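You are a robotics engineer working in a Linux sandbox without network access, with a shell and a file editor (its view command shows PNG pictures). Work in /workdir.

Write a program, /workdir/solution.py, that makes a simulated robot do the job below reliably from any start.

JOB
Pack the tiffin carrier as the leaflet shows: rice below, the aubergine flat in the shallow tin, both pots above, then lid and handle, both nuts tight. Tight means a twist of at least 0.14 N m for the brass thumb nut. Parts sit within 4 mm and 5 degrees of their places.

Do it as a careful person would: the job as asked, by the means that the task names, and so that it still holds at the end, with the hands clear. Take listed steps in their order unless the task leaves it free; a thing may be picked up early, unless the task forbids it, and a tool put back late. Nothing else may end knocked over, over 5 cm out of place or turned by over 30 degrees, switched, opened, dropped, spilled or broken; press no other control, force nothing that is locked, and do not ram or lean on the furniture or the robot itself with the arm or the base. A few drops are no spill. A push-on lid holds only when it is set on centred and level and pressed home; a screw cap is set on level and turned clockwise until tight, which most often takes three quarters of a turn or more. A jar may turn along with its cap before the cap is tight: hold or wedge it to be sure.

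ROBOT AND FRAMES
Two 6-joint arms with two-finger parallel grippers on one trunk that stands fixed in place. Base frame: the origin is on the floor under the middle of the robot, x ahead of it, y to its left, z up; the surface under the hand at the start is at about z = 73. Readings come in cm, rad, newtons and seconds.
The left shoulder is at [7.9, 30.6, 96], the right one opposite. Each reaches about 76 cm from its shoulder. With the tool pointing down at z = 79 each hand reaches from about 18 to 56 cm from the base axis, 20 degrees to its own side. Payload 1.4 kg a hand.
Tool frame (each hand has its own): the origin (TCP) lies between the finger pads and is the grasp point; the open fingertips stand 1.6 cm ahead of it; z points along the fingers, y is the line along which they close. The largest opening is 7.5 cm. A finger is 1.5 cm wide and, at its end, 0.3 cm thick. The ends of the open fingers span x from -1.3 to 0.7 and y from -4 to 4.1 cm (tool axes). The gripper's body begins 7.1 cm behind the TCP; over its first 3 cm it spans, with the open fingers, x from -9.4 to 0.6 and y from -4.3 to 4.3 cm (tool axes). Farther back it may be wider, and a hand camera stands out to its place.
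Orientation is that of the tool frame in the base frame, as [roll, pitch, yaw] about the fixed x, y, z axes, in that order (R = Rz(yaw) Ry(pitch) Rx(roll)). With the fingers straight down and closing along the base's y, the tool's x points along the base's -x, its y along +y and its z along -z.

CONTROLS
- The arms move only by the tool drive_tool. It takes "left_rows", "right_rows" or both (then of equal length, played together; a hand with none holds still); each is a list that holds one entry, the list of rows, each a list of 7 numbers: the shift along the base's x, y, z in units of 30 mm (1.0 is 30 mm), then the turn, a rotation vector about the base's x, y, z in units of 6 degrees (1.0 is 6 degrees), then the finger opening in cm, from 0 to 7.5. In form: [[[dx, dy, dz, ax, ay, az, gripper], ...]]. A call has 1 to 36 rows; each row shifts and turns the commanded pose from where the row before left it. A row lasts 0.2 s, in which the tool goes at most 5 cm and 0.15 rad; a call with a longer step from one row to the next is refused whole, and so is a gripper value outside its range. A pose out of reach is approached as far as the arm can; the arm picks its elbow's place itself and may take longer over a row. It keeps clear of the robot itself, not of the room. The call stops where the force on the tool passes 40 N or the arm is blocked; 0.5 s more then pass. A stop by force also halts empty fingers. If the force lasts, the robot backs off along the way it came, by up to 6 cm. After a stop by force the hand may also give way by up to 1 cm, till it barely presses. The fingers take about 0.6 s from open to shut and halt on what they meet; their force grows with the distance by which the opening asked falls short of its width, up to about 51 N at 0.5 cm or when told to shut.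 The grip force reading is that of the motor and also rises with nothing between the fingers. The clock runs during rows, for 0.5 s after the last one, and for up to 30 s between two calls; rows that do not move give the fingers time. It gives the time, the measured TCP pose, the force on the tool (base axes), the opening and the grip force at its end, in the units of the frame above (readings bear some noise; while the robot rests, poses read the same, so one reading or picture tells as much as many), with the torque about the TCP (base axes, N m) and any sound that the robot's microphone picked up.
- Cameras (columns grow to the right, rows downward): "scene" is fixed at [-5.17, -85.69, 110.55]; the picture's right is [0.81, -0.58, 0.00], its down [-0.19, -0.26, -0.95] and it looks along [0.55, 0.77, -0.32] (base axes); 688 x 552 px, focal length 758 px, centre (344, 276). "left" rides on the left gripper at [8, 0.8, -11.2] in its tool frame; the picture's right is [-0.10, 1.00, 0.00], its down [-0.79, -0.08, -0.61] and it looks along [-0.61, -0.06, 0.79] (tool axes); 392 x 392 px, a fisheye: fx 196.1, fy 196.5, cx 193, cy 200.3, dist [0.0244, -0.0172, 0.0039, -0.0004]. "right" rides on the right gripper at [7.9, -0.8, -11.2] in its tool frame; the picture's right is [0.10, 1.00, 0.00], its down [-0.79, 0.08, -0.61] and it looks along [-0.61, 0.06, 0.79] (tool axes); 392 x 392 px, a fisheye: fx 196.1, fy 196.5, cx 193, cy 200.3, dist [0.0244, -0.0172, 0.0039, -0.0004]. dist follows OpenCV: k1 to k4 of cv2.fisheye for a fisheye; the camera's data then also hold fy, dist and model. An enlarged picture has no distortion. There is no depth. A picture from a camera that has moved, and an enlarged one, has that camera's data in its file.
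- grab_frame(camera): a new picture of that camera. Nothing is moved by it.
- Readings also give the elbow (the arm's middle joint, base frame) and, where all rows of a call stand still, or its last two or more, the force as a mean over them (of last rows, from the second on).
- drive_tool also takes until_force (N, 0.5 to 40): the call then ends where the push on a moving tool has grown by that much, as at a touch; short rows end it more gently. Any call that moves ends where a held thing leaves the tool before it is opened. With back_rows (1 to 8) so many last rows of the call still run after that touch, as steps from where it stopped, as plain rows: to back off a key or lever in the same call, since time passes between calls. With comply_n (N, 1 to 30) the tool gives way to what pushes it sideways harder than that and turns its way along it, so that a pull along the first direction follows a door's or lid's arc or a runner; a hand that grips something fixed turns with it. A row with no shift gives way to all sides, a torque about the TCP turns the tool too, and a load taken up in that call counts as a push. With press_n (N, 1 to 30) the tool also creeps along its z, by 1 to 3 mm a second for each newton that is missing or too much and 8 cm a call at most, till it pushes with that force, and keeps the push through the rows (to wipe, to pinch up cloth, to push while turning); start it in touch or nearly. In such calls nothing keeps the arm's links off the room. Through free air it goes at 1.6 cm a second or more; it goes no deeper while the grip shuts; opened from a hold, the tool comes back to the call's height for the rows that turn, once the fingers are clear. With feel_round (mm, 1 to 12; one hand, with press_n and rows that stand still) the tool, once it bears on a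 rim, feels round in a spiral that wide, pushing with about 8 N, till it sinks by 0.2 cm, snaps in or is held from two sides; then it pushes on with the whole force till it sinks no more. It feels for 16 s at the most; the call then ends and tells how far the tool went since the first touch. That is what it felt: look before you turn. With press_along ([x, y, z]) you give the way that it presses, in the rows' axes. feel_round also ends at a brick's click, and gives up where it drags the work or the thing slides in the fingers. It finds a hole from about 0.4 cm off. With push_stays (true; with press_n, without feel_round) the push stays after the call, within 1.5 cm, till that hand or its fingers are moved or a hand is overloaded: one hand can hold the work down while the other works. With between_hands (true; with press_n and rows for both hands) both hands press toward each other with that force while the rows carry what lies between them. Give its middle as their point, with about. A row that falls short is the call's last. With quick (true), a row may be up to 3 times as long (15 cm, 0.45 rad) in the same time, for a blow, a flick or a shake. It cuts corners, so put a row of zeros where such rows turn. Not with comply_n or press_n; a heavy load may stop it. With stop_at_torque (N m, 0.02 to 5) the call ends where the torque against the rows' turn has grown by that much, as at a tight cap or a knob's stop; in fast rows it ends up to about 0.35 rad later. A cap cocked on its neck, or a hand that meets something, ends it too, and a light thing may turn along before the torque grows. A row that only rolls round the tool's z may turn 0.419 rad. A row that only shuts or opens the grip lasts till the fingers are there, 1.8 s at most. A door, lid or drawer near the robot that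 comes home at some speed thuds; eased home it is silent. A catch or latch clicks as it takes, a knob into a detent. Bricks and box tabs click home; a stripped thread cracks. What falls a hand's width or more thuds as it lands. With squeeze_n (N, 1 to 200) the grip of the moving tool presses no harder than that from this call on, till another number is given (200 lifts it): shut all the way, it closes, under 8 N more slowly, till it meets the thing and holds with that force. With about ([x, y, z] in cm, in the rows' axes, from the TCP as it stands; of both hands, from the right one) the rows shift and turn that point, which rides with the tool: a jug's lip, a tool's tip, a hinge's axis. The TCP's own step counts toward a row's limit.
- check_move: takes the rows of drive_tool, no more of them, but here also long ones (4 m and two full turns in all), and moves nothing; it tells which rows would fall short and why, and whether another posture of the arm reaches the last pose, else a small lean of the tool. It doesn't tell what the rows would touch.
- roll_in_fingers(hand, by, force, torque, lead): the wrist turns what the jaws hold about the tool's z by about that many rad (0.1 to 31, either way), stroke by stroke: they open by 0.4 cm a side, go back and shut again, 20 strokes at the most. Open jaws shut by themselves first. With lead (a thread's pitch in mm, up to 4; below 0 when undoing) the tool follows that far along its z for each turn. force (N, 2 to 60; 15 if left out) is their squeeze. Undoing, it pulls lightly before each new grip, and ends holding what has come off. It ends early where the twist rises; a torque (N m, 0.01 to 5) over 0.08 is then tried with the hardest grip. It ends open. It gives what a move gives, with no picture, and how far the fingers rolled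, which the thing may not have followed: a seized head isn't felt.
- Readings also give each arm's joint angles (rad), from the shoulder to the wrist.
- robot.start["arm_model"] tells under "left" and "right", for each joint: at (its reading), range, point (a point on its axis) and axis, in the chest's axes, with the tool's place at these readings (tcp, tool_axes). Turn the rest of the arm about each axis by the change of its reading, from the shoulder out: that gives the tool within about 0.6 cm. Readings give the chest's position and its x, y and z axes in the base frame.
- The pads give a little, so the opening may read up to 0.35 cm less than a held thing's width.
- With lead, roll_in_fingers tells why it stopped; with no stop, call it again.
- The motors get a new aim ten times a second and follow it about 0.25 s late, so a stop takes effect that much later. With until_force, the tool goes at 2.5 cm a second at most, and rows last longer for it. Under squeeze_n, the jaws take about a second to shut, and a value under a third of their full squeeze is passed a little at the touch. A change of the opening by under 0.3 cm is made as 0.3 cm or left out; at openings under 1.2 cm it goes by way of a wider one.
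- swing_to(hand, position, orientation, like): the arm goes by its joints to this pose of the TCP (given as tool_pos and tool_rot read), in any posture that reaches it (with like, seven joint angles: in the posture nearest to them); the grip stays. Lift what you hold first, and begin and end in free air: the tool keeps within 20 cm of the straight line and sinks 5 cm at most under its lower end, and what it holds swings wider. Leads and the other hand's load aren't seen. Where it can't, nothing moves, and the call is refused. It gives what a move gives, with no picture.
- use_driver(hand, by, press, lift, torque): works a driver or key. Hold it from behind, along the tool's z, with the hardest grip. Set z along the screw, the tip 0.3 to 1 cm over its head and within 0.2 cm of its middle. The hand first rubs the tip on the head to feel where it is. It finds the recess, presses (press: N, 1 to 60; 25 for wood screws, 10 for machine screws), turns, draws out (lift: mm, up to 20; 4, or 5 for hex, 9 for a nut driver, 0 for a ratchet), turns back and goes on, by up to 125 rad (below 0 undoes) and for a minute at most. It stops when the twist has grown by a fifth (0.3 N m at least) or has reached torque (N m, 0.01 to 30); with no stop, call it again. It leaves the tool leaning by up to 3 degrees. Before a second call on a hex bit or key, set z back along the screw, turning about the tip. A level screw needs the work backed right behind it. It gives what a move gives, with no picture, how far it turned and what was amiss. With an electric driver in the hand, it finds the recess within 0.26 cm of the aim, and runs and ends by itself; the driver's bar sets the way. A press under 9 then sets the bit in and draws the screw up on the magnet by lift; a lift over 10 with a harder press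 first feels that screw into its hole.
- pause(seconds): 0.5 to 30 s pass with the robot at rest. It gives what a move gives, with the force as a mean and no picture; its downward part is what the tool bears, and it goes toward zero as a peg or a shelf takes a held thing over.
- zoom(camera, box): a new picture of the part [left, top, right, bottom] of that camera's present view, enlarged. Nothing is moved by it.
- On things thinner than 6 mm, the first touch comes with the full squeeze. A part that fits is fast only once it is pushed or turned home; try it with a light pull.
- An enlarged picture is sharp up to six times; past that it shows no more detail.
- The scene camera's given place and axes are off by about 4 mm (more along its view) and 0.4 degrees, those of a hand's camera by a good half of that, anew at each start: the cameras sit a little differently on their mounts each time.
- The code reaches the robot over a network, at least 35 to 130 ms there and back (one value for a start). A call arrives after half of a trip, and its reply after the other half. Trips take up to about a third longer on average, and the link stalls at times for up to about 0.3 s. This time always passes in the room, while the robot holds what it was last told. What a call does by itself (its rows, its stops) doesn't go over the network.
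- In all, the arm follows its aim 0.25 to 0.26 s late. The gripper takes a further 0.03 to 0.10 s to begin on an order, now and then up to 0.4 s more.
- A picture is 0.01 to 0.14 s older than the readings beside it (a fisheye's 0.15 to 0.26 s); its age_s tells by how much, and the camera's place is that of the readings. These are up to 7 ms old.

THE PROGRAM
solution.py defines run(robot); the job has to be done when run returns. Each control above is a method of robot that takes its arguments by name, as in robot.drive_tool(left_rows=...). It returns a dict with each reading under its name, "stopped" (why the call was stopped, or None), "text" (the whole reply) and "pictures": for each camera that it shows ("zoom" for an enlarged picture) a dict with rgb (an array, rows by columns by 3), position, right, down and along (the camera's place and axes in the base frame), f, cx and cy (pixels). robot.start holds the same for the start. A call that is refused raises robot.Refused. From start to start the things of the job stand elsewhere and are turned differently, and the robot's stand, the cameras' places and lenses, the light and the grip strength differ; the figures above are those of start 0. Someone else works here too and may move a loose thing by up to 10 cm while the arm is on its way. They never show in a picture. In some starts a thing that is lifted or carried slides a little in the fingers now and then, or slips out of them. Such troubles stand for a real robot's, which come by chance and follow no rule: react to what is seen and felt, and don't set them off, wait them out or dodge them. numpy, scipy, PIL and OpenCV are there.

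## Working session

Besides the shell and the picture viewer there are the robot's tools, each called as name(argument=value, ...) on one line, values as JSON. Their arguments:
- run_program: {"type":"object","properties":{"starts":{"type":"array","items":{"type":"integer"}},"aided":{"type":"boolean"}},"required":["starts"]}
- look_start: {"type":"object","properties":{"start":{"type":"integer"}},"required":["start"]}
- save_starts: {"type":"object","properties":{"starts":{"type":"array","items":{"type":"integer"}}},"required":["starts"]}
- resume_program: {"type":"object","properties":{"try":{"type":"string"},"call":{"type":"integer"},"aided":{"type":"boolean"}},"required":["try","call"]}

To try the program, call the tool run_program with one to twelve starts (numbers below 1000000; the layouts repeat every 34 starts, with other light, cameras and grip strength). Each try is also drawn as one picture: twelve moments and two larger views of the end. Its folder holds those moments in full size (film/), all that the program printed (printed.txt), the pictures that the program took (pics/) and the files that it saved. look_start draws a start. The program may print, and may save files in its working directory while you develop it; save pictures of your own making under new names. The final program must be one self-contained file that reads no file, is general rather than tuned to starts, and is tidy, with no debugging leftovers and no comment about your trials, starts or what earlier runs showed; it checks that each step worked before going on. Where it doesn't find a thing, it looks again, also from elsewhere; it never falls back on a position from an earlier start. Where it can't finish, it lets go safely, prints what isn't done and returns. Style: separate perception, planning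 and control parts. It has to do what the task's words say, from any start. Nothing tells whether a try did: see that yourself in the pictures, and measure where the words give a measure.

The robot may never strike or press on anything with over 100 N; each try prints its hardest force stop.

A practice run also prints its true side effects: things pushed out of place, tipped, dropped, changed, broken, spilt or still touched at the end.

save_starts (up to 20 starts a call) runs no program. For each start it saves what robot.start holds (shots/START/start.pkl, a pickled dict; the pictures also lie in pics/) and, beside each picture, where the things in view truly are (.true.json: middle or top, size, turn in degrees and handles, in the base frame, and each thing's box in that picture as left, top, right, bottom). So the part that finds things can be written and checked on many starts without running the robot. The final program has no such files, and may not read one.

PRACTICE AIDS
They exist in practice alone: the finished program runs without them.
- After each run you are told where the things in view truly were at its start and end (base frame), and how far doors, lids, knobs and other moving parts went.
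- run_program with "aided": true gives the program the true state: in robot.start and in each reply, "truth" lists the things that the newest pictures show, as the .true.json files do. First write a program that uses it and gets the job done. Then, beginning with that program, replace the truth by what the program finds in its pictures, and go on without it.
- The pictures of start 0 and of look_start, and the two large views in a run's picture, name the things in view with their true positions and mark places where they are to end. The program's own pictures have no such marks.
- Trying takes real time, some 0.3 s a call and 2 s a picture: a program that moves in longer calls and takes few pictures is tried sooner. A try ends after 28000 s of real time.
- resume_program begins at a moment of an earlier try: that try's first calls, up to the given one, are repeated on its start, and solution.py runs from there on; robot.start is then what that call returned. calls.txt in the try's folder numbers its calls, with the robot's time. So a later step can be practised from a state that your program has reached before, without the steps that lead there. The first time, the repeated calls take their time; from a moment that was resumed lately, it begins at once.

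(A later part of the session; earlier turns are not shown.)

```bash
cd /workdir; cat src/52_handling.py
```

```text
# =============================================================================
# Control: finding, picking up and setting down
# =============================================================================

SEARCH_SPOTS = [(0, 27), (0, -27), (0, 0), (-14, 42), (14, 42), (-14, -42), (14, -42),
                (-14, 14), (-14, -14), (14, 14), (14, -14)]  # in the board's frame


class Handler:
    """The two arms at work on the things of the estimate."""

    def __init__(self, robot):
        self.estimate = Estimate()
        arms = [Arm(robot, self.estimate, side) for side in SIDES]
        self.arms = {arm.hand: arm for arm in arms}
        self.carrier = self.estimate.add('frame', FRAME)
        self.carrier_seen = True
        self.planner = Planner(self.estimate, self.carrier)

    def other(self, arm):
        return next(other for other in self.arms.values() if other is not arm)

    def nearest(self, point):
        return min(self.arms.values(), key=lambda arm: np.linalg.norm(arm.hand.linkage.base - point))

    def travel(self, arm, target):
        path = self.planner.route(arm.hand, target)
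        if path is None:
            raise Setback('there is no clear way')
        arm.follow(path, CAREFUL if self.estimate.load(arm.hand) else FAST, rest=3)

    def rest(self, arm):
        distance, angle = gap(arm.hand.pose, self.planner.rests[arm.hand])
        if distance > 3 or angle > 0.15:
            self.travel(arm, self.planner.rests[arm.hand])
            arm.grip(OPEN)
            self.look(arm)

    def reach(self, arm, target):
        """Brings one hand to a pose, with the other one out of the way."""
        self.rest(self.other(arm))
        self.travel(arm, target)

    def on_carrier(self, body):
        return body is not self.carrier and apart(body.pose, self.carrier.pose) < (9 if body.pose[2, 3] > 80 else 5)

    def lies_about(self, body):
        return body.parent is None and body.shape not in FIXED and not (body.loaded or self.on_carrier(body))

    def look(self, arm):
        """Follows all that a hand sees; what has gone from its place is sought in the same picture."""
        fits = arm.eye.look()
        self.seek(arm, [body for body, fit in fits.items()
                        if fit.share > 0.8 and not fit.good and self.lies_about(body)])
        return fits

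    @staticmethod
    def seek(arm, bodies):
        """Searches a hand's last picture for some things. Gives those not found, which keep their places."""
        for body in bodies:
            body.known = False
        if bodies:
            arm.eye.discover()
        unseen = [body for body in bodies if not body.known]
        for body in unseen:
            body.known = True
        return unseen

    def get_bearings(self):
        """Each hand looks at the whole board, which tells it how its readings err."""
        for arm in self.arms.values():
            start = arm.hand.pose
            arm.follow([raised(start, 100 - start[2, 3]), self.planner.rests[arm.hand]], FAST)
        for arm in self.arms.values():
            sign = SIDES[arm.side]
            for target in (hand_pose((32, 10 * sign, 100), 0, 0.15), hand_pose((40, 16 * sign, 99), -1.3 * sign, 0.1),
                           self.planner.rests[arm.hand]):
                self.travel(arm, target)
                arm.eye.look()
                arm.eye.calibrate()
                if not self.estimate.board.known:
                    arm.eye.find_board()
                else:
                    arm.eye.find_platter()
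        if not self.estimate.board.known:
            raise Setback('the board was not found')
        return True

    def search(self, bodies, near=None):
        """Looks round, from one place after another, until some things are found."""
        targets = carry(self.estimate.board.pose, np.pad(SEARCH_SPOTS, ((0, 0), (0, 1)), constant_values=2))
        if near is not None:
            near = np.r_[near[:2], self.estimate.floor([near]) + 1]
            targets = sorted([near, *targets], key=lambda target: np.linalg.norm(target - near))
        for rank in range(3):
            for target in targets:
                if not all(body.known for body in bodies):
                    self.look_out(target, rank)
            lost = {body.name for body in bodies if not body.known}
            if not lost:
                return
            if rank == 0:  # one thing may have been taken for another
                bodies = [*bodies, *filter(self.lies_about, self.estimate.things)]
                for body in bodies:
                    body.known = False
        raise Failure(f'not found: {", ".join(lost)}')

    def look_out(self, target, rank):
        """Searches round a point from the best place for that, or from one further down the list."""
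        arm = self.nearest(target)
        for lookout in self.planner.lookouts(arm.hand, target)[rank:rank + 1]:
            with contextlib.suppress(Setback):
                self.reach(arm, lookout)
                arm.grip(OPEN)
                self.look(arm)
                arm.eye.discover()

    def confirm(self, arm, body):
        """Measures a loose thing afresh from close by."""
        self.estimate.loosen(body, body.shape.spread(0.3, 0.03, 0.2, 2, body.pose))
        overview = self.look(arm).get(body)
        if overview and overview.share < 0.3:
            return
        if not arm.eye.examine(body).good and not (overview and overview.good):
            body.known = False
            raise Setback(f'the {body.name} is not where it was')

    def pick(self, body, move, lift=2.5):
        if not np.isfinite(move.cost):
            body.known = False  # it may have been misjudged
            raise Setback(f'no grip suits the {body.name}')
        arm, grip, grips = self.arms[move.hand], move.grip, GRIPS[body.kind]
        expected = body.pose @ grip
        body.failed_grips.append((arm.hand, expected))  # until it has held
        arm.grip(self.planner.opening(arm.hand, body, expected))
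        self.reach(arm, backed(expected, APPROACH))
        for height in (APPROACH, grips.depth + 0.8):
            arm.settle(backed(body.pose @ grip, height), 0.5)
            self.confirm(arm, body)
            distance, angle = gap(expected, body.pose @ grip)
            if distance > 1.5 or angle > 0.2:
                body.failed_grips.pop()
                raise Setback(f'the {body.name} has moved')
        arm.settle(backed(body.pose @ grip, grips.depth + 0.5), 0.15)
        arm.approach(body.pose @ grip, SLOW)
        body.touched = True
        blocked = arm.miss(body.pose @ grip, TCP)[0][2] < -1.0
        if blocked or all(arm.settle(body.pose @ grip, tolerance, tries=2) > 0.35 for tolerance in (0.08, 0.25)):
            raise Setback(f'the fingers did not get round the {body.name}')
        arm.grip(0.0, grips.squeeze)
        if not self.holds(arm, body):
            raise Setback(f'the fingers missed the {body.name}')
        body.failed_grips.pop()
        self.estimate.hand_over(body, arm.hand)
        self.estimate.loosen(body, body.shape.spread(0.15, 0.1, 1 if body.shape is NUT else 3, 3))
        arm.follow([backed(arm.hand.pose, lift)], SLOW)

    @staticmethod
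    def holds(arm, body):
        width = GRIPS[body.kind].width
        return max(width - 0.55, 0.12) < arm.hand.opening < width + 0.45

    def observe(self, arm, body):
        """Measures a thing against the carrier with both hands' cameras; tells whether they saw it."""
        carrier, loose = self.carrier, body.parent is not self.carrier
        self.estimate.loosen(body, loose * body.shape.spread(0.06, 0.06, 0.3 if body.shape is NUT else 0.7, 0.7))
        self.estimate.loosen(carrier, spread_of(0.08, 0.005, 0.02, 0.4))
        near = body is not carrier and apart(body.pose, carrier.pose) < 12
        fits, seen = [fit for other, fit in arm.eye.look().items() if other is carrier], False
        for eye, margin in [(arm.eye, 2.0), (self.other(arm).eye, 3.0)][:1 + near]:
            view = eye.close_up(body.centre, body.shape.extent + margin)
            fits += [eye.track(view, part) for part in self.estimate.things
                     if carrier in (part, part.parent) and part is not body]
            seen |= eye.track(view, body, DOUBTS if loose and not seen else ()).good
        self.carrier_seen = not near or any(fit.good and fit.at_rods > 0.25 for fit in fits)
        return seen

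    def release(self, arm, body, rise):
        """Lets go of a thing that stands, lifts the hand clear and looks at the result."""
        self.estimate.hand_over(body, None)
        arm.grip(self.planner.opening(arm.hand, body, arm.hand.pose))
        arm.follow(backed(arm.hand.pose, np.linspace(0, rise, 6)), CAREFUL, rest=3)

    def set_down(self, arm, body, spot):
        """Stands a held thing on the board."""
        self.reach(arm, raised(spot, 2.0) @ inverse(body.local))
        self.observe(arm, body)
        arm.settle(raised(spot, 0.8) @ inverse(body.local), 0.25, body.local[:3, 3])
        arm.approach(raised(spot, -0.2) @ inverse(body.local), SLOW / 2, body.local[:3, 3])
        self.release(arm, body, APPROACH)
        if tilt_of(spot) > 5 * DEG:
            body.known = False
        else:
            self.estimate.put(body, levelled(body.pose, spot[2, 3]), body.shape.spread(0.5, 0.02, 0.05, 3))
            self.confirm(arm, body)

    def shift(self, body, move):
        """Takes a loose thing to another spot on the board."""
        self.pick(body, move)
        self.set_down(self.arms[move.hand], body, move.goal)

    def unload(self, arm, body):
        """Stands a held thing on the board, unless it has slipped out or is caught on the rods."""
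        if not self.holds(arm, body):
            self.estimate.hand_over(body, None)
            body.known = False
            return
        self.observe(arm, body)
        at_rods = body.shape in HOLES and self.on_carrier(body)
        try:
            self.set_down(arm, body, self.planner.refuge(arm.hand, body))
        except Stopped:
            if not (at_rods and body.parent and self.holds(arm, body)):
                raise
            self.release(arm, body, 3)
            body.known = self.carrier.known = False

    def recover(self):
        """After a setback: checks on the frame, sets down what is still held and frees the fingers."""
        carrier, lost = self.carrier, not self.carrier_seen
        jostled = carrier.loaded and any(apart(hand.pose, carrier.pose) < 10 for hand in self.arms)
        for arm in self.arms.values():
            if (lost or jostled) and not self.estimate.load(arm.hand):
                arm.eye.snap()
                lost &= bool(self.seek(arm, [carrier]))
        for arm in self.arms.values():
            if body := self.estimate.load(arm.hand):
                self.unload(arm, body)
            if arm.opening == 0:
                arm.grip(min(arm.hand.opening + 1.4, OPEN))
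                arm.follow([backed(arm.hand.pose, 3)], SLOW)
        carrier.known &= not lost
        self.carrier_seen = True
```

```bash
cd /workdir; cat src/34_eye.py src/32_estimate.py
```

```text
# =============================================================================
# Perception: finding and following the things with a hand's camera
# =============================================================================

CELL = 0.3  # cm per cell of a view from above
DOUBTS = (0.35, 1.0)
PROMISING = {CHUTNEY_POT: 0.85, BAR: 0.52}  # merit of a sighting that is worth a closer look
HANDICAPS = {ROUND: 0.15, NUT: 0.25}


def from_above(view, camera, layers, xs, ys, height):
    """A picture's layers laid on a level plane, and which cells the picture shows."""
    grid = np.dstack([*np.meshgrid(xs, ys), np.full((len(ys), len(xs)), height)])
    pixels, shown = view.project(carry(inverse(camera), grid))
    return sample(layers, pixels), shown


def gathered(layer, points, weights):
    """For each cell, the weighted mean of a layer at some points around it."""
    cells = np.round(points[:, :2] / CELL).astype(int)
    half = abs(cells).max()
    kernel = np.zeros((2 * half + 1, 2 * half + 1), np.float32)
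    np.add.at(kernel, (half + cells[:, 1], half + cells[:, 0]), weights / len(points))
    return cv2.filter2D(layer, -1, kernel, borderType=cv2.BORDER_CONSTANT)


def sightings(view, camera, shape, floor, xs, ys, stance=np.eye(4)):
    """Places where a picture seems to show a shape, upright or in some other stance, as (score, pose)."""
    face, level = carry(stance, shape.face), carry(stance, shape.face[0] * EZ)[2]
    layers = np.dstack([view.paint(shape.paint), view.tones(None)])
    layers, shown = from_above(view, camera, layers, xs, ys, floor + level)
    strength, facing = gradients(np.ascontiguousarray(layers[..., 1:]))
    strength = shown * ramp(strength, FAINT_EDGE, 2 * CLEAR_EDGE)
    cosine, sine, paint = strength * np.cos(2 * facing), strength * np.sin(2 * facing), shown * layers[..., 0]
    points, tangents, _ = shape.outline(1000 * stance[2, :3])
    points, tangents = carry(stance, points), tangents @ stance[:3, :3].T
    keep = (abs(points[:, 2] - level) < 0.5) & (abs(tangents[:, 2]) < 0.5)
    across = np.arctan2(tangents[keep, 0], -tangents[keep, 1])
    yaws = np.arange(0, 360 if tilt_of(stance) else 180, 5) * DEG if shape.symmetry else [0.0]
    scores = []
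    for yaw in yaws:
        turn = rot(EZ * yaw).T
        scores.append(gathered(cosine, points[keep] @ turn, np.cos(2 * (across + yaw)))
                      + gathered(sine, points[keep] @ turn, np.sin(2 * (across + yaw)))
                      + (0.5 if shape.paint in COLOURED else 0.2) * gathered(paint, face @ turn, 1.0))
    best, found = np.max(scores, axis=0), []
    for _ in range(8):
        row, column = np.unravel_index(best.argmax(), best.shape)
        if best[row, column] > 0.42:
            yaw = yaws[np.argmax([score[row, column] for score in scores])]
            found.append((best[row, column], upright(xs[column], ys[row], floor, yaw) @ stance))
        cv2.circle(best, (int(column), int(row)), int(max(shape.radius, 2.2) / CELL), 0, -1)
    return found


def face_poses(view, shape, pixel):
    """The two poses in the camera's frame in which a shape's round top covers the patch of its paint at a pixel."""
    patches = cv2.findContours((view.paint(shape.paint) > 0.6).astype(np.uint8),
                               cv2.RETR_EXTERNAL, cv2.CHAIN_APPROX_NONE)[0]
    patches = [cv2.convexHull(patch) for patch in patches if len(patch) > 60]
    patch = max(patches, key=lambda patch: cv2.pointPolygonTest(patch, pixel.tolist(), True), default=None)
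    if patch is None or cv2.contourArea(patch) < 100:
        return []
    moments = cv2.moments(patch)
    middle = (np.array([moments['m10'], moments['m01']]) / moments['m00'] - view.centre) / view.focal
    size = np.array([[moments['mu20'], moments['mu11']], [moments['mu11'], moments['mu02']]]) / moments['m00']
    offset = np.c_[np.eye(2), -middle] * view.focal[:, None]
    # The rays through the patch's border form a cone, which two families of planes cut in circles.
    (low, mid, high), axes = np.linalg.eigh(offset.T @ np.linalg.inv(4 * size) @ offset - np.outer(EZ, EZ))
    ahead = axes[:, 0] * np.sign(axes[2, 0]) * np.sqrt((mid - low) / (high - low))
    across = axes[:, 2] * np.sqrt((high - mid) / (high - low))
    scale = (shape.solids[0].bore or shape.solids[0].radius) / np.sqrt(-low * high)
    return [pose(scale * (high * ahead + end * low * across), tipping(-ahead - end * across)) @ pose(-EZ * shape.height)
            for end in ENDS]


def slippage(body, way):
    """The covariance of the pose of a thing that has slid or tipped by about some way."""
    shape, angle = body.shape, way / np.hypot(body.shape.radius, 2) / DEG
    if shape is BAR and body.parent:  # in the fingers, it rolls about its grip
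        roll = 1.3 * way * np.r_[EY, EX / BAR_GRIP]
        return shape.spread(way / 2, way / 2, angle, angle) + np.outer(roll, roll)
    if shape is BAR and tilt_of(body.pose) > TOPPLED:
        return shape.spread(way, way / 5, angle / 5, angle, body.pose)
    return shape.spread(way, way, angle, angle)


class Eye:
    """The camera of one hand. All that it sees goes into the estimate."""

    def __init__(self, robot, estimate, hand):
        self.robot, self.estimate, self.hand = robot, estimate, hand
        self.gains = np.ones(3)
        self.view = View(robot.start['pictures'][hand.side])
        hand.mount = inverse(hand.reading) @ self.view.reading
        self.camera = estimate.add('camera')
        estimate.put(self.camera, hand.mount, spread_of(0.2, 0.45, 0.3, 0.3), hand)

    def develop(self, picture):
        view = View(picture, self.gains)
        self.estimate.hand_moved(self.hand, view.reading @ inverse(self.hand.mount))
        return view

    def snap(self):
        side = self.hand.side
        self.view = self.develop(self.robot.grab_frame(camera=side)['pictures'][side])
        return self.view

    def close_up(self, centre, radius):
        """An enlarged picture of the ball about a point."""
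        towards = carry(inverse(self.camera.pose), centre)
        rim = unit(carry(pose(towards, tipping(towards)), ring(radius, 0, 16)))
        wanted = rim[:, :2] / rim[:, 2:].clip(0.5)
        low, high = wanted.min(0), wanted.max(0)
        pixel, half = self.view.project(np.r_[(low + high) / 2, 1])[0], 30.0
        # The enlarged picture is flat, and spans the corners of the box that is asked for.
        for _ in range(12):
            corners = self.view.rays(pixel + half * np.array(list(itertools.product(ENDS, ENDS))))
            corners = corners[:, :2] / corners[:, 2:].clip(0.2)
            scale = half / np.ptp(corners, axis=0).max()
            pixel = pixel + scale * (low + high - corners.min(0) - corners.max(0)) / 2
            half = max(33.0, (half + scale * (high - low).max()) / 2)
        half = min(half, self.view.size.min() / 2)
        pixel = pixel.clip(half, self.view.size - half)
        area = np.r_[pixel - half, pixel + half].round().astype(int).tolist()
        return self.develop(self.robot.zoom(camera=self.hand.side, box=area)['pictures']['zoom'])

    def fit(self, view, shape, place, spread, item=None):
        return Fit(view, shape, inverse(self.camera.pose) @ place, spread,
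                   self.estimate.screens(self.camera, shape, place, item))

    def track(self, view, item, doubts=()):
        """Fits a thing or the hand where it is expected, and takes in a good fit.

        `doubts` are distances by which it may have slid or tipped; one is believed if it fits far better.
        """
        spread, moved = self.estimate.spread(item, self.camera), None
        fit = self.fit(view, item.shape, item.pose, spread, item)
        for doubt in doubts:
            if fit.share > 0.3 and not (fit.good and fit.quality > 0.8):
                extra = slippage(item, doubt)
                wider = self.fit(view, item.shape, item.pose, spread + extra, item)
                if wider.good and wider.quality > 0.5 and wider.merit > fit.merit + 0.05 + 3 * item.shape.roughness:
                    fit, moved = wider, extra
        if moved is not None:
            self.estimate.loosen(item, moved)
        if fit.good:
            self.estimate.absorb(self.camera, item, fit)
        return fit

    def look(self):
        """Takes a picture and follows what is large enough in it; gives the fits by thing."""
        view = self.snap()
        sizes = {body: body.shape.extent / np.linalg.norm(body.centre - self.camera.pose[:3, 3])
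                 for body in self.estimate.things}
        return {body: self.track(view, body) for body in sorted(sizes, key=sizes.get, reverse=True)
                if sizes[body] > 0.07}

    def examine(self, body):
        return self.track(self.close_up(body.centre, body.shape.extent + 2), body, DOUBTS)

    def find_board(self):
        """Places the board on the green of the last picture."""
        xs, ys = np.arange(0.0, 100), np.arange(-80.0, 80)
        green, shown = from_above(self.view, self.camera.pose, self.view.paint('board'), xs, ys, BOARD_Z)
        cover = cv2.boxFilter(shown * (green - 0.3), -1, (2 * BOARD_HALF).astype(int).tolist())
        row, column = np.unravel_index(cover.argmax(), cover.shape)
        board = self.estimate.board
        self.estimate.put(board, upright(xs[column], ys[row], TABLE_Z), spread_of(2.5, 0.02, 0.02, 3))
        board.known = self.track(self.view, board).good

    def find_platter(self):
        platter = self.estimate.platter
        for _, place in [] if platter.known else self.leads(PLATTER)[:1]:
            fit = self.fit(self.view, PLATTER, place, PLATTER.spread(0.4, 0.6, 2, 3))
            if fit.convincing and fit.quality > 0.75 and fit.share > 0.45:
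                self.estimate.put(platter, place, PLATTER.spread(2, 0.02, 0.05, 5))
                self.estimate.absorb(self.camera, platter, fit)
                for body in self.estimate.things:
                    if body.shape not in FIXED and PLATTER.distance(carry(inverse(place), body.pose[:3, 3])) < 1.5:
                        body.known = False

    def calibrate(self):
        """Learns the camera's colour cast from the board and its mount from the fingers."""
        green = self.view.smooth[self.view.paint('green') > 0.5]
        if len(green) > 2000:
            self.gains *= BOARD_COLOUR / np.median(green / green[:, 1:2], axis=0)
        self.track(self.view, self.hand)

    def leads(self, shape, touched=False):
        """Sightings of a shape on and round the board, and of a small one also on what stands high."""
        xs, ys = (np.arange(middle - half - 18, middle + half + 18, CELL)
                  for middle, half in zip(self.estimate.board.pose[:2, 3], BOARD_HALF))
        areas = [(BOARD_Z, xs[xs > STAND_X + shape.radius / 2 - 3], ys[abs(ys - self.camera.pose[1, 3]) < 40])]
        areas += [(body.pose[2, 3] + body.shape.floor, *body.pose[:2, 3:] + np.arange(-9, 9, CELL))
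                  for body in self.estimate.things if shape.paint in COLOURED and (body.shape.floor or 0) > 2]
        areas += [(*areas[0], FALLEN_BAR)] * (shape is BAR and touched)
        into = inverse(self.estimate.board.pose)
        return [(score, place) for area in areas
                for score, place in sightings(self.view, self.camera.pose, shape, *area)
                if FURNITURE.distance(carry(into @ place, shape.middle)) > 0]

    def sight_line(self, shape, place):
        return carry(place, shape.face[0] * EZ) - self.camera.pose[:3, 3]

    def recognise(self, view, shape, place, touched):
        """Fits of a shape near a sighting, as (merit, fit, the pose that was supposed, its covariance).

        Small things may lean on an edge; what has been touched may have tumbled.
        """
        ray = self.sight_line(shape, place)
        face, ray = self.camera.pose[:3, 3] + ray, ray / ray[2]
        shift = adjoint(inverse(place) @ self.camera.pose)
        doubt = np.diag(shift @ self.estimate.spread(self.camera) @ shift.T)

        def attempt(guess, across, tilt, up):
            spread = shape.spread(across, 0.1, np.hypot(tilt, doubt[3:5].max() ** 0.5 / DEG), 3, place)
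            along = ray @ guess[:3, :3]
            spread[:3, :3] += (up ** 2 + doubt[2]) * np.outer(along, along)
            return self.fit(view, shape, guess, spread)

        found, sure, foot = [], False, carry(place, shape.skin())[:, 2].min()
        for height in np.unique(self.estimate.floor(face + disc(2.5, 0))):
            flat = pose(place[:3, 3] + ray * (height - foot), place[:3, :3])
            under, around = (self.estimate.floor(carry(flat, ring(0.4 * shape.radius + more, 0, 8)))
                             for more in (0, 0.6))
            if under.max() == height:
                fit, level = attempt(flat, 0.4, 0.5, 0.1), np.ptp(around) == 0 or shape.paint not in COLOURED
                spread = shape.spread(2, *((0.02, 0.05) if level else (0.2, 5)), 5, place)
                found.append((fit.merit + 0.05, fit, flat, spread))
                sure |= under.min() > TABLE_Z and under.min() == height and fit.quality > (0.75 if touched else 0.6)
        if (shape.paint in COLOURED or touched and not tilt_of(place)) and not sure:
            axes = [EZ, *(ring(0.5, 0.87, 6) if shape.paint in COLOURED else ring(0.24, 0.97, 6))]
            if shape is NUT or shape is ROUND and touched:
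                axes += [*ring(1, 0, 8), *[-EZ] * (shape is NUT and touched)]
            depth = shape.height / 2 if shape is NUT else shape.face[0, 2]
            guesses = [pose(face - axis * depth, tipping(axis) @ place[:3, :3]) for axis in axes]
            fits = [attempt(guess, 0.4, *((11, 0.8) if shape.paint in COLOURED else (6, 1.5))) for guess in guesses]
            if shape.paint in FOODS:
                pixel = view.project(carry(inverse(self.camera.pose), face))[0]
                guesses = [self.camera.pose @ guess for guess in face_poses(view, shape, pixel)]
                fits += [attempt(guess, 0.1, 3, 0.6) for guess in guesses
                         if tilt_of(guess) < 50 * DEG and gap(guess, place)[0] < 5]
            for fit in fits:
                leaning = self.camera.pose @ fit.pose
                skin = carry(leaning, shape.skin())
                if TABLE_Z - 1.9 < skin[:, 2].min() < self.estimate.floor(skin).max() + (5 if touched else 1.9):
                    found.append((fit.merit - 0.04 * (1 - leaning[2, 2]), fit, leaning, shape.spread(1, 1, 11, 5)))
        return found

    def find_again(self, body):
        """Seeks the loaded frame round the place where it was. Its top does not show how it is turned."""
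        shape, old = body.shape, body.pose
        for part in self.estimate.bodies:
            if part.parent is body:
                shape = shape.joined(part.shape, part.local)
        tops = sightings(self.view, self.camera.pose, shape, old[2, 3], *old[:2, 3:] + np.arange(-21, 21, CELL))
        spread = shape.spread(1, 0.3, 1, 8)
        sweeps = [[self.fit(self.view, shape, pose(place[:3, 3], old[:3, :3]) @ turned(yaw * DEG), spread)
                   for yaw in range(-80, 81, 20)] for _, place in [(0, old), *tops[:3]]]
        fit, sweep = max(((fit, sweep) for sweep in sweeps for fit in sweep),
                         key=lambda pair: (pair[0].quality + 0.5 * pair[0].at_rods) * (pair[0].share > 0.5))
        by_chance = np.median([other.at_rods for other in sweep])
        if fit.good and fit.share > 0.5 and fit.at_rods > max(0.35, by_chance + 0.15):
            self.estimate.put(body, levelled(self.camera.pose @ fit.pose, old[2, 3]), shape.spread(1, 0.02, 0.05, 5))
            self.estimate.absorb(self.camera, body, fit)

    def discover(self):
        """Searches the last picture for the things whose places are not known."""
        estimate = self.estimate
        self.find_platter()
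        for body in estimate.missing:
            if body.loaded:
                self.find_again(body)
        shapes = {body.shape: body.touched for body in estimate.missing if body.shape not in FIXED and not body.loaded}
        leads = [(score, shape, place) for shape in shapes for score, place in self.leads(shape, shapes[shape])]
        leads = [lead[1:] for lead in sorted(leads, key=lambda lead: -lead[0] - 0.03 * lead[1].radius)]

        def aside(one, other):
            return np.linalg.norm(np.cross(self.sight_line(*one), unit(self.sight_line(*other))))

        for lead in leads:
            shape, place = lead
            wanted = {body.shape: body for body in estimate.missing}
            if shape not in wanted or any(
                    aside(lead, (body.shape, body.pose)) < body.shape.face[:, 1].max() + 0.5
                    for body in estimate.things
                    if body.shape not in FIXED and not (body.shape.floor and shape.paint in COLOURED)):
                continue
            askew = shape.paint in COLOURED or wanted[shape].touched
            rough = self.fit(self.view, shape, place, shape.spread(0.4, *((0.9, 6) if askew else (0.6, 2)), 3))
            if rough.share < 0.7 or rough.merit < PROMISING.get(shape, 0.6 if askew else 0.7):
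                continue
            close = self.close_up(carry(place, shape.middle), shape.extent + 1.5)
            rivals = [rival for rival in leads if aside(lead, rival) < 1.5 and rival[0].radius > 0.7 * shape.radius]
            if shape in HANDICAPS and DAL_POT not in dict(rivals):
                rivals.append((DAL_POT, place))
            found = [result for rival in rivals if rival[0] in wanted
                     for result in self.recognise(close, *rival, wanted[rival[0]].touched)]
            if not found:
                continue
            # The dal in its pot may pass for a round, and a part of either for a nut, but not the other way round.
            _, fit, place, spread = max(found, key=lambda result: result[0] - HANDICAPS.get(result[1].shape, 0))
            middle = carry(self.camera.pose @ fit.pose, fit.shape.middle)
            if fit.convincing and fit.share > 0.6 and estimate.vacant(middle):
                estimate.put(wanted[fit.shape], place, spread)
                estimate.absorb(self.camera, wanted[fit.shape], fit)


# =============================================================================
# Perception: one Kalman filter for the arms' errors and the things' places
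# =============================================================================

class Hand:
    """Where a hand truly is: its reading, put right by errors of the shoulder and joints.

    A joint's error has a fixed offset, a sag under the arm's weight, a part
    that drifts with the posture and some play.
    """

    DRIFT = np.array([0.1, 0.12, 0.15, 0.25, 0.25, 0.25]) * DEG
    SIZES = np.r_[1.0, 0.5, 0.5, np.repeat([0.6, 2.2, 2.2, 1.2, 1.2], 3) * DEG, DRIFT, DRIFT / 2]

    def __init__(self, side, linkage, slot):
        self.side, self.linkage, self.slot = side, linkage, slot
        self.errors = np.zeros(len(self.SIZES))
        self.reading = self.pose = self.sensitivity = self.opening = self.mount = None

    @property
    def shape(self):
        return hand_shape(round(self.opening, 2))

    def shoulder_error(self):
        return pose(self.linkage.base) @ twist(self.errors[:6]) @ pose(-self.linkage.base)

    def room(self, wanted):
        """For one true pose or many, the least angle that any joint has left."""
        angles = self.linkage.solve(inverse(self.shoulder_error()) @ wanted)[0] - self.errors[6:12]
        return np.minimum(angles - self.linkage.limits[:, 0], self.linkage.limits[:, 1] - angles).min(-1)

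    def corrected(self, reading):
        """The true pose for a reading, and how it moves with each error."""
        _, axes, points = self.linkage.solve(reading)
        lever = (axes * np.cross(carry(reading, (-4, 0, -12)) - points, -EZ)).sum(1) / 30
        mix = np.hstack([np.eye(6), np.diag(lever), np.eye(6), np.eye(6)])
        result = self.shoulder_error()
        for axis, point, error in zip(axes, points, mix @ self.errors[6:]):
            turn = rot(axis * error)
            result = result @ pose(point - turn @ point, turn)
        return result @ reading, np.c_[adjoint(pose(self.linkage.base)),
                                       np.c_[np.cross(points, axes), axes].T @ mix]

    def refresh(self):
        self.pose, self.sensitivity = self.corrected(self.reading)

    def reading_for(self, wanted):
        reading = wanted
        for _ in range(3):
            reading = reading @ inverse(self.corrected(reading)[0]) @ wanted
        return reading


class Body:
    """A thing or a camera; `local` is its pose in the frame of what carries it.

    Its `kind` is the shape that it had before other parts were joined to it.
    """

    def __init__(self, name, shape, slot):
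        self.name, self.shape, self.kind, self.slot = name, shape, shape, slot
        self.local, self.parent = np.eye(4), None
        self.known = self.touched = False
        self.failed_grips = []

    @property
    def pose(self):
        return self.local if self.parent is None else self.parent.pose @ self.local

    @property
    def centre(self):
        return carry(self.pose, self.shape.middle)

    @property
    def loaded(self):
        return self.shape is not self.kind


class Estimate:
    """All that is believed about hands, cameras and things, with its covariance."""

    def __init__(self):
        self.hands, self.bodies = [], []
        self.covariance = np.zeros((0, 0))
        self.board, self.platter = self.add('board', BOARD), self.add('platter', PLATTER)

    @property
    def things(self):
        missing = self.missing
        return [body for body in self.bodies if body.shape and body.known and body.parent not in missing]

    @property
    def missing(self):
        return [body for body in self.bodies if not body.known]

    def load(self, hand):
        """The thing that a hand carries, if any."""
        return next((body for body in self.things if body.parent is hand), None)

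    def extend(self, spread):
        old = len(self.covariance)
        self.covariance = np.pad(self.covariance, (0, len(spread)))
        self.covariance[old:, old:] = spread
        return slice(old, old + len(spread))

    def add_hand(self, side, linkage):
        self.hands.append(Hand(side, linkage, self.extend(np.diag(Hand.SIZES ** 2))))
        return self.hands[-1]

    def add(self, name, shape=None):
        self.bodies.append(Body(name, shape, self.extend(np.zeros((6, 6)))))
        return self.bodies[-1]

    def sensitivity(self, item):
        """How an item's pose in the base frame moves with each unknown."""
        result = np.zeros((6, len(self.covariance)))
        while isinstance(item, Body):
            result[:, item.slot] = adjoint(item.pose)
            item = item.parent
        if item is not None:
            result[:, item.slot] = item.sensitivity
        return result

    def relation(self, item, other):
        return adjoint(inverse(item.pose)) @ (self.sensitivity(item) - self.sensitivity(other))

    def spread(self, item, other=None):
        """The covariance of an item's pose as seen from another."""
        relation = self.relation(item, other)
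        return relation @ self.covariance @ relation.T

    def hand_moved(self, hand, reading):
        """Takes a new reading; what was known of drift and play fades with the way gone."""
        if hand.reading is not None:
            way = abs(hand.linkage.solve(reading)[0] - hand.linkage.solve(hand.reading)[0])
            way = way + 0.5 * way.max()
            keep = np.r_[np.ones(18), np.exp(-way / 1.5), np.exp(-way / 0.02)]
            hand.errors *= keep
            self.covariance[hand.slot] *= keep[:, None]
            self.covariance[:, hand.slot] *= keep
            self.covariance[hand.slot, hand.slot] += np.diag((1 - keep ** 2) * Hand.SIZES ** 2)
        hand.reading = reading
        hand.refresh()

    def loosen(self, body, spread):
        """A body may have moved by about this much."""
        self.covariance[body.slot, body.slot] += spread

    def put(self, body, local, spread, parent=None):
        """Forgets where a body was."""
        body.local, body.parent, body.known = local, parent, True
        self.covariance[body.slot] = self.covariance[:, body.slot] = 0
        self.loosen(body, spread)

    def hand_over(self, body, parent):
        """A body is carried by another parent from now on."""
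        change = np.eye(len(self.covariance))
        change[body.slot] = self.relation(body, parent)
        self.covariance = change @ self.covariance @ change.T
        body.local, body.parent = inverse(parent.pose) @ body.pose if parent else body.pose, parent

    def merge(self, body, whole, local):
        """A body has become a part of another."""
        whole.shape = whole.shape.joined(body.shape, local)
        self.bodies.remove(body)

    def correct(self, step):
        for hand in self.hands:
            hand.errors += step[hand.slot]
            hand.refresh()
        for body in self.bodies:
            body.local = body.local @ twist(step[body.slot])

    def absorb(self, camera, item, fit):
        """Takes in a fit of a thing or a hand to a camera's picture."""
        sizes, directions = np.linalg.eigh(fit.information)
        sizes, directions = np.sqrt(sizes[sizes > 1e-3]), directions[:, sizes > 1e-3].T
        root = sizes[:, None] * directions
        noise = np.eye(len(root)) + root @ fit.shape.vagueness(inverse(fit.pose)[:3, 3]) @ root.T
        rows = root @ self.relation(item, camera)
        shared = self.covariance @ rows.T
        gain = shared @ np.linalg.inv(rows @ shared + noise)
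        total = np.zeros(len(gain))
        for _ in range(2):
            offset = untwist(inverse(item.pose) @ camera.pose @ fit.pose)
            step = gain @ (root @ offset + directions @ fit.pull / sizes + rows @ total) - total
            self.correct(step)
            total += step
        self.covariance -= gain @ shared.T
        self.covariance = (self.covariance + self.covariance.T) / 2

    def floor(self, points):
        """The height of the table, or of what stands on it, under some points."""
        heights = np.full(len(points), TABLE_Z)
        for body in self.things:
            if body.shape.floor and body.parent is None:
                local = carry(inverse(levelled(body.pose)), points) * (1, 1, 0) + EZ * (body.shape.floor - 0.05)
                level = body.pose[2, 3] + body.shape.floor
                heights = np.maximum(heights, level * (body.shape.distance(local) < 0))
        return heights

    def vacant(self, point):
        return all(body.shape.distance(carry(inverse(body.pose), point)) > 0
                   for body in self.things if body.shape not in FIXED)

    def screens(self, camera, shape, place, item=None):
        """What may hide parts of a shape at some place from a camera."""
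        into = inverse(camera.pose)
        target = carry(into @ place, shape.middle)
        found = [(STAND, into, 0.0)]
        for other in self.hands + self.things:
            frame = into @ other.pose
            middle = carry(frame, other.shape.middle)
            nearest = target * np.clip(middle @ target / (target @ target), 0, 1)
            if other not in (item, self.board) and \
                    np.linalg.norm(middle - nearest) < other.shape.extent + shape.extent:
                found.append((other.shape, frame, 0.1 if isinstance(other, Hand) else -0.03))
        return found
```

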